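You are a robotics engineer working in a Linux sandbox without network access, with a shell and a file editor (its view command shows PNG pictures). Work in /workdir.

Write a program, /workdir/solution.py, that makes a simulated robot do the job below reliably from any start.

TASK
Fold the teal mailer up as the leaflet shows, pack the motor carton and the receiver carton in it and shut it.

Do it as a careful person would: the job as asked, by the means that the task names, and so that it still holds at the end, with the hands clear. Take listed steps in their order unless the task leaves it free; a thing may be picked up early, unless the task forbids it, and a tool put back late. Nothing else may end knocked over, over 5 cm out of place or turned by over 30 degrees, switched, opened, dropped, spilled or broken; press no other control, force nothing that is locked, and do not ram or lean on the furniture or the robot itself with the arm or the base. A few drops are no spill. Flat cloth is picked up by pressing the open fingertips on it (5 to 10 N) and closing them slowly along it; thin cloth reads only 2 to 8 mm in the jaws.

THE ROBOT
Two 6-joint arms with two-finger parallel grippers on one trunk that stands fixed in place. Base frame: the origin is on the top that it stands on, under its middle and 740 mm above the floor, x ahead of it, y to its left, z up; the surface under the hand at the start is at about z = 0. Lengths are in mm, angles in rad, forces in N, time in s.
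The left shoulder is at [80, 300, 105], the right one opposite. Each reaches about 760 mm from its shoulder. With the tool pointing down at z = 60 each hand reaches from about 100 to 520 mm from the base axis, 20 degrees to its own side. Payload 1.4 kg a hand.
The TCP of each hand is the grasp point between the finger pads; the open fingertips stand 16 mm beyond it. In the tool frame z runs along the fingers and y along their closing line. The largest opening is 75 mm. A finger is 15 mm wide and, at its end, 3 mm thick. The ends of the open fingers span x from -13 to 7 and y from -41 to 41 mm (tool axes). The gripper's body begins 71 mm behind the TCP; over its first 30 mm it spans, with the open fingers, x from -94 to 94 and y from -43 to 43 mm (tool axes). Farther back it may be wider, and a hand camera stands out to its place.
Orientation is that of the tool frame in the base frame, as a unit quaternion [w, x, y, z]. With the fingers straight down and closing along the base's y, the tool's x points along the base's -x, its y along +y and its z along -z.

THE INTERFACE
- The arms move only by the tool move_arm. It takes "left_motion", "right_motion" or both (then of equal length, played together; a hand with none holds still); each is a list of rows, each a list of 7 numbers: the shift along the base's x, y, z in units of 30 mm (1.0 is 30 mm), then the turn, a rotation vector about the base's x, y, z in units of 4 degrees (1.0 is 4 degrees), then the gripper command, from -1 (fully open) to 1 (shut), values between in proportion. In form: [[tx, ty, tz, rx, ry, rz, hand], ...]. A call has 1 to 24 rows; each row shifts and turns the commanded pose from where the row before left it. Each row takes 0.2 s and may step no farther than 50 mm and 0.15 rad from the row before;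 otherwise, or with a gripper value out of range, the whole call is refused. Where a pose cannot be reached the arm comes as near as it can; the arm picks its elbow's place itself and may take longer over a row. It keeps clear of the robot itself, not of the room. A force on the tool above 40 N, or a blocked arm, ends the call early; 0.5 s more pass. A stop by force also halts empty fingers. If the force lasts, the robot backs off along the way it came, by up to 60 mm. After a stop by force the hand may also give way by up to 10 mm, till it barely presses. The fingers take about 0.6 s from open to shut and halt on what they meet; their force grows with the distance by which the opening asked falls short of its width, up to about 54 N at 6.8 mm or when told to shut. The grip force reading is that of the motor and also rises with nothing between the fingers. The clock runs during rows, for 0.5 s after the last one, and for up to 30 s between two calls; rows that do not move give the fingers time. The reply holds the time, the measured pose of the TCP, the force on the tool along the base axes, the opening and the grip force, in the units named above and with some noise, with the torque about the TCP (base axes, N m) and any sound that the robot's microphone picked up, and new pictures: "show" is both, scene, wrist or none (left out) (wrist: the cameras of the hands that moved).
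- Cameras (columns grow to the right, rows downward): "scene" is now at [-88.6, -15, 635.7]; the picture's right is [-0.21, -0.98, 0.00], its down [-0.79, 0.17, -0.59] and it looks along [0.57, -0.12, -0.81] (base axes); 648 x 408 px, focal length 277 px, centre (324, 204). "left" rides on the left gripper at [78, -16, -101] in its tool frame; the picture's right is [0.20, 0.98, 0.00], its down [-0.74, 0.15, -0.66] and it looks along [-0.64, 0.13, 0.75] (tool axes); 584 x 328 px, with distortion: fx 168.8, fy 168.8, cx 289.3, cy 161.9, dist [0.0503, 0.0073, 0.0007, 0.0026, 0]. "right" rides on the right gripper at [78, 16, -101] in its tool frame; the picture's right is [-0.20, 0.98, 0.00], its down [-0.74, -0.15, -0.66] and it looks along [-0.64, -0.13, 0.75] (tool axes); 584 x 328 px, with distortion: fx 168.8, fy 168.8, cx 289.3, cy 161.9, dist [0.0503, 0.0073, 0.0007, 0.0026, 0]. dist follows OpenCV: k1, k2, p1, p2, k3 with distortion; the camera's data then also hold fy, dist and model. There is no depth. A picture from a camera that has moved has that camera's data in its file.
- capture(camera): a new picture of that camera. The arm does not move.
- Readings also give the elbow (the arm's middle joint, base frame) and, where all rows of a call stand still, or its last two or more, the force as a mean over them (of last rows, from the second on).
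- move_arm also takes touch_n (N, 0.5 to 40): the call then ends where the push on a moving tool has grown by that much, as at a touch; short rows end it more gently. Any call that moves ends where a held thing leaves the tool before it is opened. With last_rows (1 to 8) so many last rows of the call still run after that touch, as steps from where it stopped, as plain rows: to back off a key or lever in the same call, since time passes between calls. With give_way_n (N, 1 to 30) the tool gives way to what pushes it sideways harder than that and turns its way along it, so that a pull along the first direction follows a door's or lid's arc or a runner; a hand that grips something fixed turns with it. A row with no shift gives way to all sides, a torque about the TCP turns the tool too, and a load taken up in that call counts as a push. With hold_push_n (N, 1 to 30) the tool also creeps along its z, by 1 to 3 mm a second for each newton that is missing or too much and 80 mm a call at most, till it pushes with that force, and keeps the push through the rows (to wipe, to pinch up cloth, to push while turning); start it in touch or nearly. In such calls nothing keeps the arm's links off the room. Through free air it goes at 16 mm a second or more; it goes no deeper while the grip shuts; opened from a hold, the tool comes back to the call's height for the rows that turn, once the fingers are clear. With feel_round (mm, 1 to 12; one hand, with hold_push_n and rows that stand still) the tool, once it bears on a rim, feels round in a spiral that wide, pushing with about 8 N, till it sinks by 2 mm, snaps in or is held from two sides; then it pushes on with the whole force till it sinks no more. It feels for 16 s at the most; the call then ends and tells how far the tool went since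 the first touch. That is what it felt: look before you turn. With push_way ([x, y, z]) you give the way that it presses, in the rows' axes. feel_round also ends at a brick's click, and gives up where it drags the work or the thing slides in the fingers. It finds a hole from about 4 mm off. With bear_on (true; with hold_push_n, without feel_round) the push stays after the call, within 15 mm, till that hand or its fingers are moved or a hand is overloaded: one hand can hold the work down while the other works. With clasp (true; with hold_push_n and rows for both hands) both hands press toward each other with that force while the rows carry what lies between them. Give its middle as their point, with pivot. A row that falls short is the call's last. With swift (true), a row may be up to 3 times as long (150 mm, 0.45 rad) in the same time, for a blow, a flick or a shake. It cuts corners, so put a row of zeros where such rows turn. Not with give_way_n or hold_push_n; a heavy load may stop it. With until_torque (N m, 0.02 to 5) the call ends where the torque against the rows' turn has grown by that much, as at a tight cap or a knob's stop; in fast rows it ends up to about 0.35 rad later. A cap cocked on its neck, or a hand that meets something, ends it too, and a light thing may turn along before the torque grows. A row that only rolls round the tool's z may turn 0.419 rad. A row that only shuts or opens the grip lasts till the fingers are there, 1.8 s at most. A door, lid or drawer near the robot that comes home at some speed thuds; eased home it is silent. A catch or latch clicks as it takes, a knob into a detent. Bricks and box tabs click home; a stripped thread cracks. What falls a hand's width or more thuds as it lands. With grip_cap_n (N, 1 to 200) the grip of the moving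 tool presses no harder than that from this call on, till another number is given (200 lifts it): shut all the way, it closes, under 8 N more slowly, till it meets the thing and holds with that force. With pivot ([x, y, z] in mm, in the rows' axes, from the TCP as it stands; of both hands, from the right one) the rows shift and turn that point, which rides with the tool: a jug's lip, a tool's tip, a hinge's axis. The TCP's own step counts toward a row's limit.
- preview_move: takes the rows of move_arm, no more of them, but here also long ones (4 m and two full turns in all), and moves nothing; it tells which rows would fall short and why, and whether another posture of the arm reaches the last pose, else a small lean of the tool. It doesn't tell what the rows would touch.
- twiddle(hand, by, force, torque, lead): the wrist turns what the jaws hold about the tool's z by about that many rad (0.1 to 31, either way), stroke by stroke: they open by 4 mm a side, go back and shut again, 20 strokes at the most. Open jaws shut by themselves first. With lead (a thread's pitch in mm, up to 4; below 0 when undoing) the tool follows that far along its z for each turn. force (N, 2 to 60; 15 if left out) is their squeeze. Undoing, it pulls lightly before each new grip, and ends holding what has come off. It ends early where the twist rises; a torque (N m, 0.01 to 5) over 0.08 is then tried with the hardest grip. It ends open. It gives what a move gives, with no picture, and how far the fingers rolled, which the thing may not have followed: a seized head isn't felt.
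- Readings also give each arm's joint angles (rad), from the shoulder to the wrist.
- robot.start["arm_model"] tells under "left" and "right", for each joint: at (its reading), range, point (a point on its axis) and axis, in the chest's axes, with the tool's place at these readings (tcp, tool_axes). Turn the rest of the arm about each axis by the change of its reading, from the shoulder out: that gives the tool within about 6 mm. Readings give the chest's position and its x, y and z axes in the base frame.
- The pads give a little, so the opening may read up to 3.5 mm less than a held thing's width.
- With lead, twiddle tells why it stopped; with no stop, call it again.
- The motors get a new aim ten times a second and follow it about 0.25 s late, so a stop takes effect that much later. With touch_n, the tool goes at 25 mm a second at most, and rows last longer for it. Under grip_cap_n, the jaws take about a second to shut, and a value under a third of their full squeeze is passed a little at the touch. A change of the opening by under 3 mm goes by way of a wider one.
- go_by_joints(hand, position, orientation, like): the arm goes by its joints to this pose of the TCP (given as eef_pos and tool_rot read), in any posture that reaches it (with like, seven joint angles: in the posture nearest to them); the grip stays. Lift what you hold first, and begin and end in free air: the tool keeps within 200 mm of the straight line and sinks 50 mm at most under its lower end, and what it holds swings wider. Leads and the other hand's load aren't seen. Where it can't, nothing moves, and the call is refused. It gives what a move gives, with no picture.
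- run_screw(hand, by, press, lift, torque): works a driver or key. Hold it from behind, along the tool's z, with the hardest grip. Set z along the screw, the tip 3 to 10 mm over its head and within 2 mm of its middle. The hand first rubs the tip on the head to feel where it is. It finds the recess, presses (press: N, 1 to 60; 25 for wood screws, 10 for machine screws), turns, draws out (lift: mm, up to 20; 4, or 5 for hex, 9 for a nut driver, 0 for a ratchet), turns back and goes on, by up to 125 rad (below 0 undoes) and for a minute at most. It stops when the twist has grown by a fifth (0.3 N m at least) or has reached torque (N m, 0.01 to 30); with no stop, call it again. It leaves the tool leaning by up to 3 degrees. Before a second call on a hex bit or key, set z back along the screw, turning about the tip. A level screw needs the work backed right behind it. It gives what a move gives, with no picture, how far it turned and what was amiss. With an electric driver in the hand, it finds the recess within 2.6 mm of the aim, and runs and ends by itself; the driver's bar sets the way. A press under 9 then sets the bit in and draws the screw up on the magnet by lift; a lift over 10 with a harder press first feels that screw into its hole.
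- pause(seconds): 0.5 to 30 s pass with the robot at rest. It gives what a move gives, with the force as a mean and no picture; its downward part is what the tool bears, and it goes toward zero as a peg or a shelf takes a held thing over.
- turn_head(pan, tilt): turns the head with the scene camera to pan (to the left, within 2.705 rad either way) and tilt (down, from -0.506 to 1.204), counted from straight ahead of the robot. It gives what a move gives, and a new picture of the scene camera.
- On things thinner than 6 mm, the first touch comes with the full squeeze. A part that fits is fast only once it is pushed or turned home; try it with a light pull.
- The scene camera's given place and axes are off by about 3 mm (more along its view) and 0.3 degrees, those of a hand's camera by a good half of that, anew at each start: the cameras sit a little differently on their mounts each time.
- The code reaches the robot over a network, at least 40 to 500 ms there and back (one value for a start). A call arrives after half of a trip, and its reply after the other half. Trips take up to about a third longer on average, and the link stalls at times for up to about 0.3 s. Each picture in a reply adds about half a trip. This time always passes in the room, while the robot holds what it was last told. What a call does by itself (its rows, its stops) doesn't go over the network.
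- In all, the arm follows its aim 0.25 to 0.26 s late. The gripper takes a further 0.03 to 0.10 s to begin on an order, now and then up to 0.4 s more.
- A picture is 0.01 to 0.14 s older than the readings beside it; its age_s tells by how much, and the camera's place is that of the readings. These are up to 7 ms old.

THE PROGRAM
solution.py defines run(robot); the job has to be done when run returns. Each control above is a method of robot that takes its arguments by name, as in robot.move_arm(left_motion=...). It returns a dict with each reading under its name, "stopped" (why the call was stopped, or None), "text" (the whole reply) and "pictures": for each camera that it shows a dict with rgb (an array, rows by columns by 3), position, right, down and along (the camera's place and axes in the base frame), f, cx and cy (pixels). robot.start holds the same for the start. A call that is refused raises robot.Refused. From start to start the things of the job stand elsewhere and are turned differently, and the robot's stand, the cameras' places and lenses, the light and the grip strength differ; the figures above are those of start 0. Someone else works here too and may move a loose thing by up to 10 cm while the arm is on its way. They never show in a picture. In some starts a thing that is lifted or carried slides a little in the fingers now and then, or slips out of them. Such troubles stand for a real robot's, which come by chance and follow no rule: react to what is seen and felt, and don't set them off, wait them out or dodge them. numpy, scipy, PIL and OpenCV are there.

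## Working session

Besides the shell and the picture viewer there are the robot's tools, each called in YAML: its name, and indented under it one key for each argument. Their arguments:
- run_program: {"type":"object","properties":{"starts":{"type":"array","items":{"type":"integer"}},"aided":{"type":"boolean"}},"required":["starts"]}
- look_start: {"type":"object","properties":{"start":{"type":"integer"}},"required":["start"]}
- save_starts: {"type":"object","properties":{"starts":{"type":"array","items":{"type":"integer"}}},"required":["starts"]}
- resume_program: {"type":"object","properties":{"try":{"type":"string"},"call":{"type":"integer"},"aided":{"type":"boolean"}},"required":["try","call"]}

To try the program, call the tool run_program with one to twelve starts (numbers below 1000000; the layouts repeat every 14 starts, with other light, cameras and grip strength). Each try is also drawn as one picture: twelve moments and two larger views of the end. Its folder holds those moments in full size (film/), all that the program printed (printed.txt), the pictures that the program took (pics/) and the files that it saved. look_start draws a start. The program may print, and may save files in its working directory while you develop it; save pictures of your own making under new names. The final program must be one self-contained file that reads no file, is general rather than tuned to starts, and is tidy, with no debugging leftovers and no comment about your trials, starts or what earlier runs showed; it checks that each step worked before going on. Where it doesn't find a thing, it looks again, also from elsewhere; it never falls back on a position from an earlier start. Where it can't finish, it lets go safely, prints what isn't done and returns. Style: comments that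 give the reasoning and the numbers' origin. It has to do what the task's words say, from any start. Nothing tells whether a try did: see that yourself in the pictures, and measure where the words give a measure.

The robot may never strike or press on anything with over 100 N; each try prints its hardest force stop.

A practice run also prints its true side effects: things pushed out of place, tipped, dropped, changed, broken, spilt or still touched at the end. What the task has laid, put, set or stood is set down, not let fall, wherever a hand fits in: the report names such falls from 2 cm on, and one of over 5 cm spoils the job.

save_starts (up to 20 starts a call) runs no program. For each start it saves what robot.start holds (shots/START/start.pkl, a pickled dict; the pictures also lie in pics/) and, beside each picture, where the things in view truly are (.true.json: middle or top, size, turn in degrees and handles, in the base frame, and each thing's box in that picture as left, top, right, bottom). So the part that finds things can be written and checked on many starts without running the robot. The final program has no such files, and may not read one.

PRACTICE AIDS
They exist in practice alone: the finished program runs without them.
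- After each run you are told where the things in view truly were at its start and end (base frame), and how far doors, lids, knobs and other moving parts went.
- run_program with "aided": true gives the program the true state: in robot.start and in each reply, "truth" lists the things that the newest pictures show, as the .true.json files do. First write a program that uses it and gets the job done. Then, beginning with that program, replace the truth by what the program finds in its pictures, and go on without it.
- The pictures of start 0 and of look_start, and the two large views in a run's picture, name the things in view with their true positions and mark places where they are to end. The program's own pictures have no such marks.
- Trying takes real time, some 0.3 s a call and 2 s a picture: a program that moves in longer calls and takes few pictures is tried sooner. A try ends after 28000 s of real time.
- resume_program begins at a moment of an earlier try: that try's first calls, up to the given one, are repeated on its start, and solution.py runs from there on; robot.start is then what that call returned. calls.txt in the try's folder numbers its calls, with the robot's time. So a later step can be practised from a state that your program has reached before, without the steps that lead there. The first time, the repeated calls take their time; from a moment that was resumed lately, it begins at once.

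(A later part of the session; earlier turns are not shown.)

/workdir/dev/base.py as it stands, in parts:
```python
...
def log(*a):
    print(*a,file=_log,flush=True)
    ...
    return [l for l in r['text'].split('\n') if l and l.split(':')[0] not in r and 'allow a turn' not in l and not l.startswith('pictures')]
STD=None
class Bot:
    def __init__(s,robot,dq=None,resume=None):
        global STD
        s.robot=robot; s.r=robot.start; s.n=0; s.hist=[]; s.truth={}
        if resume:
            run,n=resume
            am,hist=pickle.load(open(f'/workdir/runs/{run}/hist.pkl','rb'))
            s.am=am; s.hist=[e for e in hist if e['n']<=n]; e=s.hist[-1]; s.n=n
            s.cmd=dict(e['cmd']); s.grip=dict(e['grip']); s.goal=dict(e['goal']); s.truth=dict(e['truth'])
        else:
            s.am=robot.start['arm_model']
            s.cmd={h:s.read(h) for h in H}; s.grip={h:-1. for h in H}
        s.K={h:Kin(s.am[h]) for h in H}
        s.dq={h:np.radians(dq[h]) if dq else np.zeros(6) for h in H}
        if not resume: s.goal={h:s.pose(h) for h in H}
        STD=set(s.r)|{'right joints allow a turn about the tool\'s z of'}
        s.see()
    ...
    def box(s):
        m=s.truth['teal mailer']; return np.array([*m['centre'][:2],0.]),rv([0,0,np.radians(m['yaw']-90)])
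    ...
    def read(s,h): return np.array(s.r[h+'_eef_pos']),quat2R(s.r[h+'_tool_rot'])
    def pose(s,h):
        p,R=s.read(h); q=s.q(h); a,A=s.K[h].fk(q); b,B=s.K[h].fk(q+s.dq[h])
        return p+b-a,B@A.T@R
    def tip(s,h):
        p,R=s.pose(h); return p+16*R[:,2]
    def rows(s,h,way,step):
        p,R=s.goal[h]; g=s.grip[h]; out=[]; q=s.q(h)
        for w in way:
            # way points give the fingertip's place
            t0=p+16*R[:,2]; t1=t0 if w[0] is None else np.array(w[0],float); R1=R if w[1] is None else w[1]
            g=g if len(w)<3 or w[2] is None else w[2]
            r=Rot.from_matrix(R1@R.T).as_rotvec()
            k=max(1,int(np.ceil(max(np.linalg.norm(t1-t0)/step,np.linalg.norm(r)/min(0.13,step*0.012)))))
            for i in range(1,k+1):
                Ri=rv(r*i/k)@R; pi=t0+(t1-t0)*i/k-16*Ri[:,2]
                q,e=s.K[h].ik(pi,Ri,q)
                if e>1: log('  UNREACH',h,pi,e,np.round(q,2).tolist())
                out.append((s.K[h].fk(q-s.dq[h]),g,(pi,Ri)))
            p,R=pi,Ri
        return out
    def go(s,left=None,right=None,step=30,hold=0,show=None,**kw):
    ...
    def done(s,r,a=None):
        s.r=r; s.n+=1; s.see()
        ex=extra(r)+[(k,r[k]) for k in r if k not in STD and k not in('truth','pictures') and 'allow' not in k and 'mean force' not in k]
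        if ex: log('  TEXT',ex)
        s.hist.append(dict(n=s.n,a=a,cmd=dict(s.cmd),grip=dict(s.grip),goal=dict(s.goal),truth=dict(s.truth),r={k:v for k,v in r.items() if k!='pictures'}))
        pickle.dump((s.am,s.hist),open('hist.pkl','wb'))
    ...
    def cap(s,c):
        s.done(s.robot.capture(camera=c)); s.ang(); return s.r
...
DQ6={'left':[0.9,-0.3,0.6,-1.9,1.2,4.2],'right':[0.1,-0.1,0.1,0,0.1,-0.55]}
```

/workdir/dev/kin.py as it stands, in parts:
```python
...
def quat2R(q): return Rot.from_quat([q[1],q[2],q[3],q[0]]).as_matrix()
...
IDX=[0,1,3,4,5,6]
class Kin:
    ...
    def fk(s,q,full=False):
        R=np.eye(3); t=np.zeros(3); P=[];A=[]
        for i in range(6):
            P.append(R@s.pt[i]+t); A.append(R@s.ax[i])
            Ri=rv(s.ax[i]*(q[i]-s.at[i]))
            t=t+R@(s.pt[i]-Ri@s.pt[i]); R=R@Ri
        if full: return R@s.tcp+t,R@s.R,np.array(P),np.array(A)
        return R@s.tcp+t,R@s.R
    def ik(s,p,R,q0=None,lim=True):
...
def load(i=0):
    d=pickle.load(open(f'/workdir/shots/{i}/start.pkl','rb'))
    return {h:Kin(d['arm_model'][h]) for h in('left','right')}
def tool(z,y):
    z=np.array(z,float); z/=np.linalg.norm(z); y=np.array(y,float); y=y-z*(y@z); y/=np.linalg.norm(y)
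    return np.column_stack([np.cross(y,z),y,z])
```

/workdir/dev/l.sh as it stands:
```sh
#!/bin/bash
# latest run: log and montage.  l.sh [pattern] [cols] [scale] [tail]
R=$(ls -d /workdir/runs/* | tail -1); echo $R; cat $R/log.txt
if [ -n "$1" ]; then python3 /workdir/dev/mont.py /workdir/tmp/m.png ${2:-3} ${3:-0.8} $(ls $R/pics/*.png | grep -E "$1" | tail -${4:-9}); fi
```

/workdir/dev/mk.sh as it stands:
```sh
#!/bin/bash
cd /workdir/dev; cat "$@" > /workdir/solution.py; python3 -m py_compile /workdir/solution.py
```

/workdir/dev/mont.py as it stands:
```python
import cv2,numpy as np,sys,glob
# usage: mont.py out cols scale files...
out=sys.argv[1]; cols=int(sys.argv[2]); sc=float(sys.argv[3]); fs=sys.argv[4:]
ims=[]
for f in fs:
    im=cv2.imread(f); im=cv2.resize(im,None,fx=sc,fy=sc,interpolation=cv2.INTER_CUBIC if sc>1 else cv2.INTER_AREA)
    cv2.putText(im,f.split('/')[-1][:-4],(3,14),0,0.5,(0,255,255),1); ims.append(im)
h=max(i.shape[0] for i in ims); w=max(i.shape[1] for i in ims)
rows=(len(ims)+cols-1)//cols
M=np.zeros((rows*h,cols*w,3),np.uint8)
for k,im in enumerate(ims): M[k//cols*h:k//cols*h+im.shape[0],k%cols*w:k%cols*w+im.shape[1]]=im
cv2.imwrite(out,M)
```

```bash
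cd /workdir; dev/l.sh . 3 0.8 6; cat $(ls -d runs/* | tail -1)/calls.txt | tail -3
```

```text
/workdir/runs/008_start6
#18 r tip [   6.7 -208.7    2.7] err [  6.7 -18.7  -0.3] F [-2.1 -2.3  1.3] w 0.0
     [260.0, -83.0, 2.0] 99.0 0 
3.4289541244506836
#19 r tip [   1.4 -195.8    7.2] err [ 1.4 -5.8 -0.8] F [-0.9  1.4 -0.7] w 0.0
     [260.0, -83.0, 2.0] 99.0 0 
6.482030153274536
#20 r tip [  -3.9 -192.3    8.9] err [-3.9 -2.3 -5.1] F [-0.4  0.6 -2.7] w 0.0
     [260.0, -83.0, 2.0] 99.0 0 
11.074579000473022
#21 r tip [  -4.2 -193.3   15.3] err [-4.2 -3.3 -6.7] F [ 0.4 -0.3 -2.1] w 0.0
     [260.0, -83.0, 2.0] 99.0 0 
15.696277379989624
#22 r tip [  -2.9 -187.9   29.4] err [-2.9 -2.9 -5.6] F [ 0.2 -0.9 -1.3] w 0.0
     [260.0, -83.0, 2.0] 99.0 0 
19.316270112991333
#23 r tip [  -1.8 -177.2   44. ] err [-1.8 -2.2 -6. ] F [ 0.8 -1.2 -1.3] w 0.0
     [260.0, -83.0, 2.0] 99.0 0 
22.847025632858276
  TEXT [('taken', '')]
     [260.0, -83.0, 2.0] 99.0 0 
  TEXT [('taken', '')]
     [260.0, -83.0, 2.0] 99.0 0 
23 43.0 s move_arm
24 43.7 s capture
25 44.4 s capture
```

```bash
cd /workdir/dev; cat > j1.py <<'E'
import pickle,sys,numpy as np
from kin import *
np.set_printoptions(precision=2,suppress=True,linewidth=200)
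am,hist=pickle.load(open(sys.argv[1],'rb'))
for h in('right','left'):
    K=Kin(am[h]); D=[];T=[];qp=None
    for e in hist:
        r=e['r']
        if not e['a'] or h+'_motion' not in e['a']: continue
        q=np.array(r[h+'_joint angles'])[IDX]; 
        qm,_=K.ik(np.array(r[h+'_eef_pos']),quat2R(r[h+'_tool_rot']),q)
        qc,_=K.ik(*e['cmd'][h],q)
        p,R,P,A=K.fk(q,True); F=np.array(r.get(h+'_mean force',r[h+'_contact_force'])); M=np.array(r[h+'_moment'])
        tau=np.array([A[i]@(np.cross(p-P[i],F)/1000+M) for i in range(6)])
        print(h[0],e['n'],'moved',np.degrees(qm-qp) if qp is not None else '','lag',np.degrees(qc-qm),'tau',-tau); qp=qm
        D.append(qc-qm);T.append(-tau)
    D=np.array(D);T=np.array(T)
    for i in range(6): print(i,np.polyfit(D[:,i],T[:,i],1),np.corrcoef(D[:,i],T[:,i])[0,1].round(2))
E
python3 j1.py ../runs/008_start6/hist.pkl
```

```text
r 2 moved  lag [-0.33 -0.43  0.34  0.62 -0.45 -0.7 ] tau [ 0.52  0.57  2.1   1.3  -0.14  0.17]
r 3 moved [  0.49   2.41   9.54 -12.41  -0.16   0.08] lag [ 0.22  0.57  1.05 -1.17 -0.53  0.36] tau [ 0.15  0.45  0.89  0.29 -0.01  0.06]
r 4 moved [ 0.08  0.53  1.19 -1.65  0.02  0.23] lag [ 0.13  0.63  0.71 -0.97 -0.54  0.12] tau [ 0.07  0.31  0.24 -0.14 -0.02 -0.05]
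r 5 moved [-0.03  0.4   0.17 -0.55  0.01 -0.03] lag [ 0.16  0.55  0.96 -1.15 -0.55  0.15] tau [ 0.14  0.35  0.28 -0.15 -0.09 -0.01]
r 6 moved [-0.11  0.24  0.62 -0.71 -0.05 -0.07] lag [ 0.27  0.62  0.74 -1.17 -0.5   0.23] tau [ 0.05  0.42  0.45 -0.01  0.01  0.02]
r 7 moved [ 0.1   0.25  0.4  -0.96  0.07  0.28] lag [ 0.17  0.7   0.75 -0.94 -0.57 -0.05] tau [-0.07  1.09  0.67 -0.37  0.1  -0.  ]
r 8 moved [ 0.    0.05 -0.02 -0.04 -0.08 -0.17] lag [ 0.16  0.99  1.16 -1.63 -0.49  0.12] tau [0.26 1.54 1.74 0.07 0.03 0.03]
r 9 moved [ 0.01  0.04  0.01 -0.05 -0.    0.01] lag [ 0.16  1.3   1.55 -2.32 -0.49  0.12] tau [ 0.45  1.99  2.06 -0.09 -0.07  0.03]
r 10 moved [-0.08  0.09 -0.1   0.32  0.   -0.08] lag [ 0.23  0.41  0.73 -0.93 -0.49  0.19] tau [ 0.01  0.7   0.33 -0.31  0.   -0.01]
r 11 moved [ 1.33 -0.81  0.48 -1.18  0.97  2.51] lag [ 1.03  0.12  1.39 -0.91 -1.92  0.04] tau [ 1.41  1.5   2.36  0.65 -0.62  0.06]
r 12 moved [ 1.19 -0.64  0.46 -0.83  0.52  1.33] lag [ 0.93  0.23  1.48 -0.67 -2.67 -0.08] tau [ 1.41  1.19  1.67  0.34 -0.71 -0.02]
r 13 moved [ 0.87 -0.7   0.61 -0.91  0.14  1.13] lag [ 1.16  0.41  1.39 -0.36 -3.02  0.02] tau [ 1.8   1.58  2.3   0.51 -0.88  0.01]
r 14 moved [ 1.   -0.54  0.43 -0.6   0.12  1.01] lag [ 1.27  0.44  1.46 -0.37 -3.34  0.27] tau [ 1.52  1.46  2.25  0.64 -0.81  0.1 ]
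r 15 moved [ 1.27 -0.7   0.69 -1.05 -0.18  1.43] lag [ 1.13  0.64  1.26  0.05 -3.35  0.13] tau [ 1.19  1.28  1.76  0.36 -0.65  0.02]
r 16 moved [ 0.81 -0.42  0.37 -0.6   0.26  1.24] lag [ 1.46  0.58  1.36  0.02 -3.8   0.19] tau [ 1.89  1.56  2.31  0.57 -1.02  0.03]
r 17 moved [ 2.13 -1.01  0.59 -1.38  2.16  2.94] lag [ 1.65  0.69  1.64  0.11 -6.29 -0.1 ] tau [ 2.45  1.88  2.66  0.6  -1.49  0.05]
r 18 moved [-0.64  0.02 -0.13  0.72 -0.8  -1.73] lag [-0.06  0.81  0.41  1.95 -5.15 -1.05] tau [ 0.62  0.29 -0.09 -0.23 -0.57 -0.05]
r 19 moved [-0.03  0.06 -0.35  2.55 -3.49 -0.61] lag [-0.02  0.22  0.03  0.66 -1.66 -0.44] tau [-0.29 -0.18 -0.51 -0.21  0.01 -0.03]
r 20 moved [-0.01 -0.12 -0.03  1.44 -0.64  0.18] lag [-0.01 -0.26 -0.83  0.71 -1.03 -0.61] tau [-0.07 -0.57 -0.71 -0.04 -0.15 -0.07]
r 21 moved [-0.2  -0.28 -1.28  2.01  0.1  -0.3 ] lag [ 0.18 -0.71 -0.8   0.68 -1.13 -0.31] tau [ 0.09 -0.38 -0.26  0.18 -0.19 -0.02]
r 22 moved [ 1.   -1.68 -1.76  2.72 -0.59  0.54] lag [ 0.34 -0.57 -0.72  0.52 -0.71  0.47] tau [ 0.17 -0.17 -0.07  0.2  -0.27  0.07]
r 23 moved [ 2.75 -1.79 -1.89  2.19 -0.15  3.13] lag [-0.05 -0.68 -0.65  0.71 -0.87  0.03] tau [ 0.26 -0.15  0.11  0.34 -0.28  0.08]
0 [70.64  0.07] 0.91
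1 [53.75  0.45] 0.66
2 [62.6   0.26] 0.81
3 [4.28 0.23] 0.18
4 [12.87  0.05] 0.9
5 [2.16 0.02] 0.25
l 2 moved  lag [ 0.49  0.77 -0.9  -0.39 -0.39 -0.35] tau [-0.41 -0.1  -1.18 -1.06  0.16 -0.11]
l 3 moved [  0.15   3.4    8.01 -12.47   0.01  -0.11] lag [ 0.34  0.8   0.27 -0.54 -0.4  -0.25] tau [-0.05  0.8   0.69  0.12  0.1  -0.07]
l 4 moved [ 0.05  0.34  0.4  -0.86  0.07  0.05] lag [ 0.29  0.71  0.27 -0.33 -0.47 -0.3 ] tau [ 0.15  0.83  0.78  0.2  -0.02 -0.01]
l 5 moved [ 0.05  0.29  0.1  -0.4   0.02  0.05] lag [ 0.24  0.68  0.55 -0.58 -0.49 -0.34] tau [ 0.28  0.74  0.66  0.15 -0.08  0.03]
l 6 moved [ 0.09  0.32  0.52 -0.89 -0.08  0.01] lag [ 0.15  0.62  0.42 -0.33 -0.41 -0.35] tau [ 0.11  0.77  0.7   0.15  0.01 -0.04]
l 7 moved [ 0.07 -0.    0.34 -0.47  0.06  0.01] lag [ 0.08  0.89  0.45 -0.51 -0.47 -0.36] tau [ 0.26  0.81  0.76  0.19 -0.02 -0.04]
l 8 moved [-0.03  0.21  0.16 -0.36 -0.01 -0.03] lag [ 0.11  0.96  0.66 -0.79 -0.46 -0.34] tau [ 0.3   1.16  1.02  0.19 -0.02 -0.  ]
l 9 moved [-0.01  0.04  0.02 -0.06 -0.   -0.01] lag [ 0.12  1.21  0.99 -1.37 -0.46 -0.33] tau [ 0.21  1.44  0.8  -0.12  0.05 -0.05]
0 [-84.39   0.44] -0.88
1 [81.74 -0.38] 0.61
2 [66.75  0.14] 0.92
3 [-3.24 -0.06] -0.05
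4 [100.65   0.8 ] 0.87
5 [-8.17 -0.08] -0.13
```

```bash
cd /workdir/dev; python3 - <<'E'
s=open('base.py').read()
s=s.replace("""        p,R=s.goal[h]; g=s.grip[h]; out=[]; q=s.q(h)
""","""        p,R=s.goal[h]; g=s.grip[h]; out=[]; q,_=s.K[h].ik(p,R,s.q(h))
""")
s=s.replace("""                q,e=s.K[h].ik(pi,Ri,q)
""","""                q0=q; q,e=s.K[h].ik(pi,Ri,q)
                s.sg[h]=np.clip(s.sg[h]+(q-q0)/np.radians(0.05),-1,1)
""")
s=s.replace("s.K[h].fk(q-s.dq[h]),g","s.K[h].fk(q-s.dq[h]+s.sg[h]*FRIC),g")
s=s.replace("        s.K={h:Kin","        s.sg=dict(e.get('sg',{h:np.zeros(6) for h in H})) if resume else {h:np.zeros(6) for h in H}\n        s.K={h:Kin")
s=s.replace("dict(n=s.n,a=a,","dict(n=s.n,a=a,sg=dict(s.sg),")
s=s.replace("STD=None","STD=None\nFRIC=np.radians([0.25,0.6,0.65,0.65,0.5,0.3])")
s=s.replace("and 'mean force' not in k]","and 'mean force' not in k and k!='taken']")
open('base.py','w').write(s)
E
cat > e3.py <<'E'
def run(robot):
    b=Bot(robot,DQ6,('007_start6',10))
    o,B=b.box(); P=lambda x,y,z:o+B@[x,y,z]; T=lambda z,y:B@tool(z,y)
    b.go(right=(P(0,-225,25),None))
    # closed, leading face near vertical, closing line along the push
    R=T([0,0.27,-1],[0,1,0])
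    b.go(right=(P(20,-222,25),R))
    b.go(right=(P(20,-222,6),R),step=6,hold=1)
    b.go(right=(P(20,-218,0),R),step=3,hold=1)
    b.go(right=(P(20,-210,-1),R),step=3,hold=1)
    b.go(right=(P(20,-200,-1),R),step=3,hold=1,show='wrist')
    for y,z in ((-198,4),(-198,10),(-196,20),(-190,40),(-170,70)):
        b.go(right=(P(20,y,z),None),step=5,hold=1,show='wrist')
    b.cap('scene');b.cap('left')
E
./mk.sh kin.py base.py e3.py
```

```text
(no output)
```

resume_program:
  try: "007_start6"
  call: 10
  aided: true

```text
start 6: the program ran to its end; ended at 44 s after 13 calls; force stops 0; side effects: spares box is still touched; picture: runs/009_start6/film.png
truly, at the start (base frame, mm): teal mailer middle [261.0, -83.0, 2.0], turned 99.0 degrees; motor carton middle [277.0, -357.0, 10.0], turned -53.0 degrees; teal mailer inside top [257.0, -84.0, 3.0], turned 99.0 degrees; receiver carton middle [250.0, 218.0, 9.0], turned -4.0 degrees; teal mailer left inner wall middle [288.0, -262.0, 2.0], turned to -0.0 degrees (shut 90.0, open 0.0); teal mailer left front ear middle [353.0, -171.0, 2.0], turned to -0.0 degrees (shut 90.0, open 0.0); teal mailer left wall top middle [283.0, -229.0, 2.0], turned to -0.0 degrees (shut 90.0, open 0.0); teal mailer left outer wall middle [278.0, -196.0, 2.0], turned to -0.0 degrees (shut 90.0, open 0.0); teal mailer left back ear middle [199.0, -195.0, 2.0], turned to 0.0 degrees (shut 90.0, open 0.0); teal mailer front wall middle [339.0, -71.0, 2.0], turned to 0.0 degrees (shut 90.0, open 0.0); teal mailer right inner wall middle [233.0, 96.0, 2.0], turned to -0.0 degrees (shut 90.0, open 0.0); teal mailer right front ear middle [322.0, 29.0, 2.0], turned to -0.0 degrees (shut 90.0, open 0.0); teal mailer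 right wall top middle [238.0, 63.0, 2.0], turned to -0.0 degrees (shut 90.0, open 0.0); teal mailer left lid wing middle [120.0, -200.0, 2.0], turned to 0.0 degrees (shut 90.0, open 0.0); teal mailer back wall middle [182.0, -95.0, 2.0], turned to -0.0 degrees (shut 90.0, open 0.0); teal mailer right outer wall middle [243.0, 30.0, 2.0], turned to -0.0 degrees (shut 90.0, open 0.0)
truly, at the end (base frame, mm): teal mailer middle [261.0, -83.0, 2.0], turned 99.0 degrees; motor carton middle [277.0, -357.0, 10.0], turned -53.0 degrees; teal mailer inside top [257.0, -84.0, 3.0], turned 99.0 degrees; receiver carton middle [250.0, 218.0, 9.0], turned -4.0 degrees; teal mailer right outer wall middle [243.0, 29.0, 2.0], turned to 0.0 degrees (shut 90.0, open 0.0); teal mailer left inner wall middle [289.0, -262.0, 3.0], turned to 0.1 degrees (shut 90.0, open 0.0); teal mailer front wall middle [339.0, -71.0, 2.0], turned to 0.0 degrees (shut 90.0, open 0.0); teal mailer left wall top middle [284.0, -229.0, 2.0], turned to 0.4 degrees (shut 90.0, open 0.0); teal mailer back wall middle [182.0, -96.0, 2.0], turned to 0.0 degrees (shut 90.0, open 0.0); teal mailer right front ear middle [322.0, 29.0, 2.0], turned to 0.0 degrees (shut 90.0, open 0.0); teal mailer right back ear middle [168.0, 5.0, 2.0], turned to 0.0 degrees (shut 90.0, open 0.0); teal mailer left outer wall middle [278.0, -196.0, 2.0], turned to 0.7 degrees (shut 90.0, open 0.0); teal mailer right wall top middle [238.0, 63.0, 2.0], turned to -0.0 degrees (shut 90.0, open 0.0); teal mailer left front ear middle [353.0, -171.0, 2.0], turned to 0.0 degrees (shut 90.0, open 0.0); teal mailer right inner wall middle [232.0, 95.0, 2.0], turned to -0.0 degrees (shut 90.0, open 0.0); teal mailer left back ear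 middle [199.0, -196.0, 2.0], turned to 0.0 degrees (shut 90.0, open 0.0)
truly, parts that move: teal mailer left inner wall turns from 90 (shut) to 0 (open) degrees: -0 at the start, -0 to 0.1 on the way, 0.1 at the end; teal mailer left front ear turns from 90 (shut) to 0 (open) degrees: -0 at the start, -0 to -0 on the way, 0 at the end; teal mailer left wall top turns from 90 (shut) to 0 (open) degrees: -0 at the start, -0 to 0.4 on the way, 0.4 at the end; teal mailer left outer wall turns from 90 (shut) to 0 (open) degrees: -0 at the start, -0 to 0.7 on the way, 0.7 at the end; teal mailer left back ear turns from 90 (shut) to 0 (open) degrees: 0 at the start, 0 to 0 on the way, 0 at the end; teal mailer front wall turns from 90 (shut) to 0 (open) degrees: 0 at the start, 0 to 0 on the way, 0 at the end; teal mailer right inner wall turns from 90 (shut) to 0 (open) degrees: -0 at the start, -0 to -0 on the way, -0 at the end; teal mailer right front ear turns from 90 (shut) to 0 (open) degrees: -0 at the start, -0 to -0 on the way, 0 at the end
```

```bash
cd /workdir; dev/l.sh . 3 0.8 6
```

```text
/workdir/runs/009_start6
#11 r tip [  -0.4 -227.5   26.7] err [-0.4 -2.5  1.7] F [ 2.4 -1.4 -1. ] w 0.0
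#12 r tip [  20.8 -221.3   24.4] err [ 0.8  0.7 -0.6] F [-5.9  0.9 -0.9] w 0.0
#13 r tip [  19.5 -221.3    5.1] err [-0.5  0.7 -0.9] F [-0.7  0.1  0.7] w 0.0
#14 r tip [  18.9 -217.9   -0.4] err [-1.1  0.1 -0.4] F [-0.7 -2.4  2.9] w 0.0
#15 r tip [  20.1 -213.4    0.1] err [ 0.1 -3.4  1.1] F [ 2.5 -3.7  1.7] w 0.0
#16 r tip [  20.5 -210.4   -0.1] err [  0.5 -10.4   0.9] F [ 3.1 -5.4  1.9] w 0.0
     [261.0, -83.0, 2.0] 99.0 0 
#17 r tip [  20.  -209.7    1. ] err [ -0.  -11.7  -3. ] F [-1.3 -4.6 -1.2] w 0.0
     [261.0, -83.0, 2.0] 99.0 0 
#18 r tip [  21.5 -200.     8.4] err [ 1.5 -2.  -1.6] F [ 3.3 -1.8 -2.3] w 0.0
     [261.0, -83.0, 2.0] 99.0 0 Rout=1
#19 r tip [  18.1 -197.1   19.2] err [-1.9 -1.1 -0.8] F [-0.6 -0.6 -2.5] w 0.0
     [261.0, -83.0, 2.0] 99.0 0 Rout=1
#20 r tip [  18.9 -190.9   38.6] err [-1.1 -0.9 -1.4] F [ 1.  -1.3 -2. ] w 0.0
     [261.0, -83.0, 2.0] 99.0 0 Rout=1
#21 r tip [  20.  -172.1   68.7] err [-0.  -2.1 -1.3] F [ 1.  -1.1 -1.8] w 0.0
     [261.0, -83.0, 2.0] 99.0 0 Rout=1
     [261.0, -83.0, 2.0] 99.0 0 Rout=1
     [261.0, -83.0, 2.0] 99.0 0 Rout=1
```

```bash
cd /workdir/dev; cat >> base.py <<'E'
def side(z,yv,yend,P,T,tilt):
    pass
E
cat > e3.py <<'E'
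def run(robot):
    b=Bot(robot,DQ6,('007_start6',10))
    o,B=b.box(); P=lambda x,y,z:o+B@[x,y,z]; T=lambda z,y:B@tool(z,y)
    b.go(right=(P(0,-225,25),None))
    for tilt in (35,):
        a=np.radians(tilt); R=T([0,np.sin(a),-np.cos(a)],[0,1,0])
        Q=lambda x,y,z:P(x,y,z)+37.5*R[:,1]
        b.go(right=(Q(20,-222,25),R,-1))
        b.go(right=(Q(20,-222,8),R),step=6,hold=1)
        b.go(right=(Q(20,-220,2),R),step=3,hold=1)
        b.go(right=(Q(20,-218,-1),R),step=3,hold=1)
        b.go(right=(Q(20,-210,0),R),step=3,hold=1)
        b.go(right=(Q(20,-197,0),R),step=3,hold=1,show='wrist')
        log('lower finger',B.T@(b.tip('right')-37.5*b.pose('right')[1][:,1]-o))
        for y,z in ((-195,4),(-195,8),(-195,14),(-190,24),(-180,40)):
            b.go(right=(Q(20,y,z),None),step=3,hold=1,show='wrist')
            log('lower finger',B.T@(b.tip('right')-37.5*b.pose('right')[1][:,1]-o))
    b.cap('scene')
E
./mk.sh kin.py base.py e3.py
```

```text
(no output)
```

resume_program:
  try: "007_start6"
  call: 10
  aided: true

```text
start 6: the program ran to its end; ended at 45 s after 13 calls; force stops 0; side effects: spares box is still touched; picture: runs/010_start6/film.png
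truly, at the start (base frame, mm): teal mailer middle [261.0, -83.0, 2.0], turned 99.0 degrees; motor carton middle [277.0, -357.0, 10.0], turned -53.0 degrees; teal mailer inside top [257.0, -84.0, 3.0], turned 99.0 degrees; receiver carton middle [250.0, 218.0, 9.0], turned -4.0 degrees; teal mailer left inner wall middle [288.0, -262.0, 2.0], turned to -0.0 degrees (shut 90.0, open 0.0); teal mailer left front ear middle [353.0, -171.0, 2.0], turned to -0.0 degrees (shut 90.0, open 0.0); teal mailer left wall top middle [283.0, -229.0, 2.0], turned to -0.0 degrees (shut 90.0, open 0.0); teal mailer left outer wall middle [278.0, -196.0, 2.0], turned to -0.0 degrees (shut 90.0, open 0.0); teal mailer left back ear middle [199.0, -195.0, 2.0], turned to 0.0 degrees (shut 90.0, open 0.0); teal mailer front wall middle [339.0, -71.0, 2.0], turned to 0.0 degrees (shut 90.0, open 0.0); teal mailer right inner wall middle [233.0, 96.0, 2.0], turned to -0.0 degrees (shut 90.0, open 0.0); teal mailer right front ear middle [322.0, 29.0, 2.0], turned to -0.0 degrees (shut 90.0, open 0.0); teal mailer right wall top middle [238.0, 63.0, 2.0], turned to -0.0 degrees (shut 90.0, open 0.0); teal mailer left lid wing middle [120.0, -200.0, 2.0], turned to 0.0 degrees (shut 90.0, open 0.0); teal mailer back wall middle [182.0, -95.0, 2.0], turned to -0.0 degrees (shut 90.0, open 0.0); teal mailer right outer wall middle [243.0, 30.0, 2.0], turned to -0.0 degrees (shut 90.0, open 0.0)
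truly, at the end (base frame, mm): teal mailer middle [261.0, -83.0, 2.0], turned 99.0 degrees; motor carton middle [277.0, -357.0, 10.0], turned -53.0 degrees; teal mailer inside top [257.0, -84.0, 3.0], turned 99.0 degrees; receiver carton middle [250.0, 218.0, 9.0], turned -4.0 degrees; teal mailer right outer wall middle [243.0, 29.0, 2.0], turned to 0.0 degrees (shut 90.0, open 0.0); teal mailer left wall top middle [284.0, -229.0, 2.0], turned to 0.2 degrees (shut 90.0, open 0.0); teal mailer left inner wall middle [289.0, -262.0, 2.0], turned to 0.1 degrees (shut 90.0, open 0.0); teal mailer left outer wall middle [278.0, -196.0, 2.0], turned to -0.0 degrees (shut 90.0, open 0.0); teal mailer front wall middle [339.0, -71.0, 2.0], turned to 0.0 degrees (shut 90.0, open 0.0); teal mailer back wall middle [182.0, -96.0, 2.0], turned to 0.0 degrees (shut 90.0, open 0.0); teal mailer right front ear middle [322.0, 29.0, 2.0], turned to 0.0 degrees (shut 90.0, open 0.0); teal mailer right back ear middle [168.0, 5.0, 2.0], turned to 0.0 degrees (shut 90.0, open 0.0); teal mailer left front ear middle [353.0, -171.0, 2.0], turned to 0.0 degrees (shut 90.0, open 0.0); teal mailer right wall top middle [237.0, 63.0, 2.0], turned to -0.0 degrees (shut 90.0, open 0.0); teal mailer left back ear middle [199.0, -195.0, 2.0], turned to 0.0 degrees (shut 90.0, open 0.0); teal mailer right inner wall middle [232.0, 95.0, 2.0], turned to -0.0 degrees (shut 90.0, open 0.0)
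truly, parts that move: teal mailer left inner wall turns from 90 (shut) to 0 (open) degrees: -0 at the start, -0 to 0.1 on the way, 0.1 at the end; teal mailer left front ear turns from 90 (shut) to 0 (open) degrees: -0 at the start, -0 to -0 on the way, 0 at the end; teal mailer left wall top turns from 90 (shut) to 0 (open) degrees: -0 at the start, -0 to 0.2 on the way, 0.2 at the end; teal mailer left outer wall turns from 90 (shut) to 0 (open) degrees: -0 at the start, -0 to 0.4 on the way, -0 at the end; teal mailer left back ear turns from 90 (shut) to 0 (open) degrees: 0 at the start, 0 to 0 on the way, 0 at the end; teal mailer front wall turns from 90 (shut) to 0 (open) degrees: 0 at the start, 0 to 0 on the way, 0 at the end; teal mailer right inner wall turns from 90 (shut) to 0 (open) degrees: -0 at the start, -0 to -0 on the way, -0 at the end; teal mailer right front ear turns from 90 (shut) to 0 (open) degrees: -0 at the start, -0 to -0 on the way, 0 at the end
```

```bash
cd /workdir; dev/l.sh . 3 0.8 6
```

```text
/workdir/runs/010_start6
#11 r tip [  -0.3 -227.5   26.7] err [-0.3 -2.5  1.7] F [ 2.6 -1.6 -0.8] w 0.0
#12 r tip [  24.  -192.3   45.6] err [ 3.1 -0.9 -0.9] F [-2.1  0.7  0.4] w 75.1
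#13 r tip [  20.6 -191.2   28.4] err [-0.4  0.2 -1.1] F [-0.4  0.7  0.6] w 75.1
#14 r tip [  20.6 -189.5   22.9] err [-0.4 -0.  -0.6] F [ 0.  -2.5  2.9] w 75.1
#15 r tip [  21.1 -189.5   22.5] err [ 0.1 -2.   2. ] F [ 1.  -4.3  5.2] w 75.1
#16 r tip [  21.6 -185.9   22.6] err [ 0.7 -6.4  1.1] F [ 2.5 -5.1  2.5] w 75.1
#17 r tip [  23.3 -175.9   21.9] err [ 3.3 -9.7  0.4] F [ 1.8 -6.   3.6] w 75.1
     [261.0, -83.0, 2.0] 99.0 0 
lower finger [  23.5 -207.4    1.4]
#18 r tip [  22.9 -175.6   22. ] err [  2.9 -11.3  -3.5] F [-0.2 -5.6 -2.1] w 75.1
     [261.0, -83.0, 2.0] 99.0 0 
lower finger [  23.3 -207.2    1.9]
#19 r tip [  23.6 -175.7   23.9] err [  3.6 -11.4  -5.6] F [-0.2 -3.8 -2.7] w 75.1
     [261.0, -83.0, 2.0] 99.0 0 
lower finger [  24.1 -207.4    3.8]
#20 r tip [  18.5 -165.7   33.3] err [-1.5 -1.4 -2.2] F [ 0.9 -0.8 -2.3] w 75.1
     [261.0, -83.0, 2.0] 99.0 0 
lower finger [  18.5 -196.7   12.2]
#21 r tip [  18.9 -160.8   43.3] err [-1.1 -1.5 -2.2] F [ 0.2 -0.5 -1.3] w 75.1
     [261.0, -83.0, 2.0] 99.0 0 
lower finger [  18.8 -191.6   21.9]
#22 r tip [  19.8 -150.2   59.9] err [-0.2 -0.9 -1.6] F [-0.1 -0.7 -1.5] w 75.1
     [261.0, -83.0, 2.0] 99.0 0 
lower finger [  19.7 -181.1   38.7]
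     [261.0, -83.0, 2.0] 99.0 0 
```

```bash
cd /workdir/dev; python3 - <<'E'
import json,numpy as np,cv2
im=cv2.imread('/workdir/runs/007_start6/pics/001_scene.png').astype(int); c=json.load(open('/workdir/runs/007_start6/pics/001_scene.json'))
for u in (200,230,430):
    col=im[:,u]; v=[v for v in range(60,200) if col[v,2]-col[v,0]<45 and col[v-2,2]-col[v-2,0]>55][-1]
    d=np.array(c['along'])+np.array(c['right'])*(u-c['cx'])/c['f']+np.array(c['down'])*(v-c['cy'])/c['f']
    print(u,v,np.array(c['position'])-d*c['position'][2]/d[2])
E
cat > e3.py <<'E'
def run(robot):
    b=Bot(robot,DQ6,('007_start6',10))
    o,B=b.box(); P=lambda x,y,z:o+B@[x,y,z]; T=lambda z,y:B@tool(z,y)
    b.go(right=(P(0,-225,35),None))
    b.go(right=(P(0,-115,25),T([0,0.3,-1],[-1,0.8,0])))
    b.go(right=(P(0,-115,-4),None),left=(P(0,30,-6),None),step=6,hold=1)
    o2=o+[75,0,0]; B2=np.eye(3); P2=lambda x,y,z:o2+B2@[x,y,z]
    b.go(right=(P2(0,-115,-4),None),left=(P2(0,30,-6),None),step=8,hold=1,show='both')
    b.go(right=(P2(0,-115,30),None),hold=1,show='both')
E
./mk.sh kin.py base.py e3.py
```

```text
Traceback (most recent call last):
  File "<stdin>", line 4, in <module>
IndexError: list index out of range
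```

resume_program:
  try: "007_start6"
  call: 10
  aided: true

```text
start 6: the program ran to its end; ended at 31 s after 5 calls; force stops 0; side effects: spares box is still touched; picture: runs/011_start6/film.png
truly, at the start (base frame, mm): teal mailer middle [261.0, -83.0, 2.0], turned 99.0 degrees; motor carton middle [277.0, -357.0, 10.0], turned -53.0 degrees; teal mailer inside top [257.0, -84.0, 3.0], turned 99.0 degrees; receiver carton middle [250.0, 218.0, 9.0], turned -4.0 degrees; teal mailer left inner wall middle [288.0, -262.0, 2.0], turned to -0.0 degrees (shut 90.0, open 0.0); teal mailer left front ear middle [353.0, -171.0, 2.0], turned to -0.0 degrees (shut 90.0, open 0.0); teal mailer left wall top middle [283.0, -229.0, 2.0], turned to -0.0 degrees (shut 90.0, open 0.0); teal mailer left outer wall middle [278.0, -196.0, 2.0], turned to -0.0 degrees (shut 90.0, open 0.0); teal mailer left back ear middle [199.0, -195.0, 2.0], turned to 0.0 degrees (shut 90.0, open 0.0); teal mailer front wall middle [339.0, -71.0, 2.0], turned to 0.0 degrees (shut 90.0, open 0.0); teal mailer right inner wall middle [233.0, 96.0, 2.0], turned to -0.0 degrees (shut 90.0, open 0.0); teal mailer right front ear middle [322.0, 29.0, 2.0], turned to -0.0 degrees (shut 90.0, open 0.0); teal mailer right wall top middle [238.0, 63.0, 2.0], turned to -0.0 degrees (shut 90.0, open 0.0); teal mailer left lid wing middle [120.0, -200.0, 2.0], turned to 0.0 degrees (shut 90.0, open 0.0); teal mailer back wall middle [182.0, -95.0, 2.0], turned to -0.0 degrees (shut 90.0, open 0.0); teal mailer right outer wall middle [243.0, 30.0, 2.0], turned to -0.0 degrees (shut 90.0, open 0.0)
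truly, at the end (base frame, mm): teal mailer middle [300.0, -86.0, 2.0], turned 97.0 degrees; motor carton middle [277.0, -357.0, 10.0], turned -53.0 degrees; teal mailer inside top [296.0, -87.0, 3.0], turned 97.0 degrees; receiver carton middle [250.0, 218.0, 9.0], turned -4.0 degrees; teal mailer left outer wall middle [314.0, -200.0, 2.0], turned to 0.0 degrees (shut 90.0, open 0.0); teal mailer left wall top middle [318.0, -233.0, 2.0], turned to 0.2 degrees (shut 90.0, open 0.0); teal mailer left front ear middle [390.0, -177.0, 2.0], turned to 0.0 degrees (shut 90.0, open 0.0); teal mailer front wall middle [378.0, -77.0, 2.0], turned to 0.1 degrees (shut 90.0, open 0.0); teal mailer left inner wall middle [323.0, -266.0, 2.0], turned to -0.0 degrees (shut 90.0, open 0.0); teal mailer right outer wall middle [286.0, 27.0, 2.0], turned to 0.0 degrees (shut 90.0, open 0.0); teal mailer right front ear middle [365.0, 24.0, 2.0], turned to 0.0 degrees (shut 90.0, open 0.0); teal mailer back wall middle [221.0, -96.0, 2.0], turned to -0.0 degrees (shut 90.0, open 0.0); teal mailer left back ear middle [235.0, -197.0, 2.0], turned to 0.0 degrees (shut 90.0, open 0.0); teal mailer right wall top middle [281.0, 60.0, 2.0], turned to 0.0 degrees (shut 90.0, open 0.0); teal mailer right back ear middle [210.0, 4.0, 2.0], turned to 0.0 degrees (shut 90.0, open 0.0); teal mailer right inner wall middle [277.0, 93.0, 2.0], turned to 0.0 degrees (shut 90.0, open 0.0)
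truly, parts that move: teal mailer left inner wall turns from 90 (shut) to 0 (open) degrees: -0 at the start, -0 to -0 on the way, -0 at the end; teal mailer left front ear turns from 90 (shut) to 0 (open) degrees: -0 at the start, -0 to -0 on the way, 0 at the end; teal mailer left wall top turns from 90 (shut) to 0 (open) degrees: -0 at the start, -0 to 0.2 on the way, 0.2 at the end; teal mailer left outer wall turns from 90 (shut) to 0 (open) degrees: -0 at the start, -0 to -0 on the way, 0 at the end; teal mailer left back ear turns from 90 (shut) to 0 (open) degrees: 0 at the start, 0 to 0 on the way, 0 at the end; teal mailer front wall turns from 90 (shut) to 0 (open) degrees: 0 at the start, 0 to 0.1 on the way, 0.1 at the end; teal mailer right inner wall turns from 90 (shut) to 0 (open) degrees: -0 at the start, -0 to -0 on the way, 0 at the end; teal mailer right front ear turns from 90 (shut) to 0 (open) degrees: -0 at the start, -0 to -0 on the way, 0 at the end
```

```bash
cd /workdir; dev/l.sh . 2 0.9 2
```

```text
/workdir/runs/011_start6
#11 r tip [   1.1 -227.3   34.6] err [ 1.1 -2.3 -0.4] F [ 1.  -1.7 -2.1] w 0.0
#12 r tip [   1.3 -112.4   26.1] err [1.3 2.6 1.1] F [-0.  -1.5  0.2] w 0.0
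#13 l tip [ 3.  28.3  5.4] err [ 3.  -1.7 11.4] F [-0.1  0.2  6.1] w 0.0
#13 r tip [  -0.9 -113.9    3.1] err [-0.9  1.1  7.1] F [ 0.2 -0.   9.2] w 0.0
#14 l tip [24.2 27.   4.9] err [-16.7  -2.3  10.9] F [-5.2  2.7  1.1] w 0.0
#14 r tip [   3.6 -112.9    3.5] err [-19.6   1.8   7.5] F [-4.5  1.1  4.9] w 0.0
     [299.0, -87.0, 2.0] 97.0 0 
#15 r tip [  21.1 -111.4   27.8] err [-1.   4.2 -2.2] F [ 0.1  0.5 -2. ] w 0.0
     [300.0, -86.0, 2.0] 97.0 0 
```

View /workdir/tmp/m.png

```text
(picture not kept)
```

```bash
cd /workdir/dev; ls . ../runs; cat > e3.py <<'E'
def run(robot):
    b=Bot(robot,DQ6,('011_start6',15))
    o,B=b.box(); P=lambda x,y,z:o+B@[x,y,z]; T=lambda z,y:B@tool(z,y)
    b.go(left=(P(20,30,30),None),right=(P(0,-115,25),None))
    b.go(left=(P(-20,30,25),None),right=(P(-20,-60,25),None))
    b.go(right=(P(-20,-60,-8),None),left=(P(-20,30,-12),None),step=6,hold=1)
    o2=o+[50,0,0]; B2=np.eye(3); P2=lambda x,y,z:o2+B2@[x,y,z]
    b.go(right=(P2(-20,-60,-8),None),left=(P2(-20,30,-12),None),step=8,hold=1,show='scene')
    o,B=b.box()
    b.go(right=(P(-20,-60,30),None),left=(P(-20,30,30),None),hold=1,show='scene')
    o,B=b.box()
    b.go(left=(P(0,40,20),None),right=(P(60,-100,50),None))
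    b.go(left=(P(0,40,-12),None),step=6)
    a=np.radians(25); R=T([-np.sin(a),0.3,-np.cos(a)],[-1,0.7,0])
    b.go(right=(P(125,-30,30),R))
    b.go(right=(P(125,-30,-15),R),step=10,hold=1)
    b.go(right=(P(105,-30,-15),R),step=5,hold=1,show='both')
E
./mk.sh kin.py base.py e3.py
```

```text
.:
base.py
c1.py
c2.py
c3.py
e1.py
e2.py
e3.py
flat.py
j1.py
kin.py
l.sh
mk.sh
mont.py
rect.py

../runs:
002_start1
003_start4
004_start4
005_start4
006_start6
007_start6
008_start6
009_start6
010_start6
011_start6
```

resume_program:
  try: "011_start6"
  call: 15
  aided: true

```text
start 6: the program crashed; ended at 45 s after 8 calls; force stops 0; side effects: spares box is still touched; picture: runs/012_start6/film.png
truly, at the start (base frame, mm): teal mailer middle [261.0, -83.0, 2.0], turned 99.0 degrees; motor carton middle [277.0, -357.0, 10.0], turned -53.0 degrees; teal mailer inside top [257.0, -84.0, 3.0], turned 99.0 degrees; receiver carton middle [250.0, 218.0, 9.0], turned -4.0 degrees; teal mailer left inner wall middle [288.0, -262.0, 2.0], turned to -0.0 degrees (shut 90.0, open 0.0); teal mailer left front ear middle [353.0, -171.0, 2.0], turned to -0.0 degrees (shut 90.0, open 0.0); teal mailer left wall top middle [283.0, -229.0, 2.0], turned to -0.0 degrees (shut 90.0, open 0.0); teal mailer left outer wall middle [278.0, -196.0, 2.0], turned to -0.0 degrees (shut 90.0, open 0.0); teal mailer left back ear middle [199.0, -195.0, 2.0], turned to 0.0 degrees (shut 90.0, open 0.0); teal mailer front wall middle [339.0, -71.0, 2.0], turned to 0.0 degrees (shut 90.0, open 0.0); teal mailer right inner wall middle [233.0, 96.0, 2.0], turned to -0.0 degrees (shut 90.0, open 0.0); teal mailer right front ear middle [322.0, 29.0, 2.0], turned to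 -0.0 degrees (shut 90.0, open 0.0); teal mailer right wall top middle [238.0, 63.0, 2.0], turned to -0.0 degrees (shut 90.0, open 0.0); teal mailer left lid wing middle [120.0, -200.0, 2.0], turned to 0.0 degrees (shut 90.0, open 0.0); teal mailer back wall middle [182.0, -95.0, 2.0], turned to -0.0 degrees (shut 90.0, open 0.0); teal mailer right outer wall middle [243.0, 30.0, 2.0], turned to -0.0 degrees (shut 90.0, open 0.0)
truly, at the end (base frame, mm): teal mailer middle [313.0, -89.0, 2.0], turned 97.0 degrees; motor carton middle [277.0, -357.0, 10.0], turned -53.0 degrees; teal mailer inside top [309.0, -89.0, 3.0], turned 97.0 degrees; receiver carton middle [250.0, 218.0, 9.0], turned -4.0 degrees; teal mailer right outer wall middle [300.0, 24.0, 2.0], turned to 0.0 degrees (shut 90.0, open 0.0); teal mailer left front ear middle [402.0, -181.0, 2.0], turned to 0.0 degrees (shut 90.0, open 0.0); teal mailer left outer wall middle [326.0, -202.0, 2.0], turned to 0.2 degrees (shut 90.0, open 0.0); teal mailer right back ear middle [224.0, 3.0, 2.0], turned to 0.0 degrees (shut 90.0, open 0.0); teal mailer back wall middle [234.0, -98.0, 2.0], turned to 0.0 degrees (shut 90.0, open 0.0); teal mailer right wall top middle [296.0, 58.0, 2.0], turned to 0.0 degrees (shut 90.0, open 0.0); teal mailer right front ear middle [379.0, 21.0, 2.0], turned to 0.0 degrees (shut 90.0, open 0.0); teal mailer left wall top middle [330.0, -236.0, 2.0], turned to 0.2 degrees (shut 90.0, open 0.0); teal mailer front wall middle [392.0, -80.0, 2.0], turned to 0.2 degrees (shut 90.0, open 0.0); teal mailer left inner wall middle [334.0, -269.0, 2.0], turned to -0.0 degrees (shut 90.0, open 0.0); teal mailer right inner wall middle [293.0, 91.0, 2.0], turned to 0.0 degrees (shut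 90.0, open 0.0); teal mailer left back ear middle [247.0, -198.0, 2.0], turned to 0.0 degrees (shut 90.0, open 0.0)
truly, parts that move: teal mailer left inner wall turns from 90 (shut) to 0 (open) degrees: -0 at the start, -0 to -0 on the way, -0 at the end; teal mailer left front ear turns from 90 (shut) to 0 (open) degrees: -0 at the start, -0 to -0 on the way, 0 at the end; teal mailer left wall top turns from 90 (shut) to 0 (open) degrees: -0 at the start, -0 to 0.2 on the way, 0.2 at the end; teal mailer left outer wall turns from 90 (shut) to 0 (open) degrees: -0 at the start, -0 to 0.2 on the way, 0.2 at the end; teal mailer left back ear turns from 90 (shut) to 0 (open) degrees: 0 at the start, 0 to 0 on the way, 0 at the end; teal mailer front wall turns from 90 (shut) to 0 (open) degrees: 0 at the start, 0 to 0.2 on the way, 0.2 at the end; teal mailer right inner wall turns from 90 (shut) to 0 (open) degrees: -0 at the start, -0 to -0 on the way, 0 at the end; teal mailer right front ear turns from 90 (shut) to 0 (open) degrees: -0 at the start, -0 to -0 on the way, 0 at the end
Traceback (most recent call last):
  File "solution.py", line 158, in run
    b.go(right=(P(125,-30,30),R))
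    ~~~~^^^^^^^^^^^^^^^^^^^^^^^^^
  File "solution.py", line 113, in go
    s.done(s.robot.move_arm(**a,**kw),a)
           ~~~~~~~~~~~~~~~~^^^^^^^^^^
Refused: row 3 steps farther than a row can; nothing moved
```

```bash
cd /workdir; dev/l.sh . 2 0.9 2
```

```text
/workdir/runs/012_start6
#16 l tip [18.1 32.6 30. ] err [-0.9  2.5  0. ] F [ 1.3 -0.6 -1.7] w 0.0
#16 r tip [  -4.7 -109.6   24. ] err [-3.7  5.3 -1. ] F [ 4.7 -0.6  0.5] w 0.0
#17 l tip [-18.8  38.5  21.3] err [ 2.2  8.4 -3.7] F [4.6 0.5 2.5] w 0.0
#17 r tip [-26.1 -69.6  20.1] err [-5.1 -9.7 -4.9] F [ 3.  -3.2 -1.2] w 0.0
#18 l tip [-20.8  42.4   4.3] err [ 0.2 12.3 16.3] F [ 1.   3.3 14.3] w 0.0
#18 r tip [-26.5 -67.8   3.3] err [-5.6 -7.9 11.3] F [-0.3 -3.5 13.7] w 0.0
#19 l tip [-13.   43.2   3.8] err [-33.9  12.5  15.8] F [-6.5  6.9  7.3] w 0.0
#19 r tip [-22.5 -66.8   3.5] err [-32.4  -8.1  11.5] F [-5.2 -2.3  6.4] w 0.0
     [313.0, -89.0, 2.0] 97.0 0 
#20 l tip [-21.4  42.9  23.5] err [-1.4 12.9 -6.5] F [ 3.5 -0.1 -0.1] w 0.0
#20 r tip [-26.4 -66.9  25.4] err [-6.4 -6.9 -4.6] F [ 2.3 -1.3 -0.5] w 0.0
     [313.0, -89.0, 2.0] 97.0 0 
#21 l tip [-1.6 41.5 20.1] err [-1.6  1.5  0.1] F [-0.9  0.3  2.6] w 0.0
#21 r tip [  59.5 -100.9   50.3] err [-0.5 -0.9  0.3] F [-7.6  0.4 -2.1] w 0.0
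#22 l tip [-2.1 39.8  4.2] err [-2.1 -0.2 16.2] F [ 1.5 -0.5 12.1] w 0.0
  UNREACH right [ 432.2 -126.9   49.5] 88.16315475756761 [0.36, 1.12, 0.42, 1.54, 1.21, -0.77]
  UNREACH right [ 447.7 -107.3   43.9] 132.23865474197 [0.38, 1.13, 0.43, 1.48, 1.18, -0.77]
```

```bash
cd /workdir/dev; cat > e3.py <<'E'
def run(robot):
    b=Bot(robot,DQ6,('012_start6',22))
    o,B=b.box(); P=lambda x,y,z:o+B@[x,y,z]; T=lambda z,y:B@tool(z,y)
    a=np.radians(62); R=T([0.1,np.sin(a),-np.cos(a)],[-1,0,0])
    b.go(right=(P(110,-150,40),R))
    b.go(right=(P(125,-150,-14),R),step=10,hold=1)
    b.go(right=(P(102,-135,-14),R),step=10,hold=1)
    b.go(right=(P(100,-95,-14),R),step=5,hold=1,show='wrist')
    for x,y,z in ((100,-72,-8),(100,-65,0),(97,-65,10)):
        b.go(right=(P(x,y,z),R),step=4,hold=2,show='wrist')
    b.cap('scene');b.cap('left')
E
./mk.sh kin.py base.py e3.py
```

```text
(no output)
```

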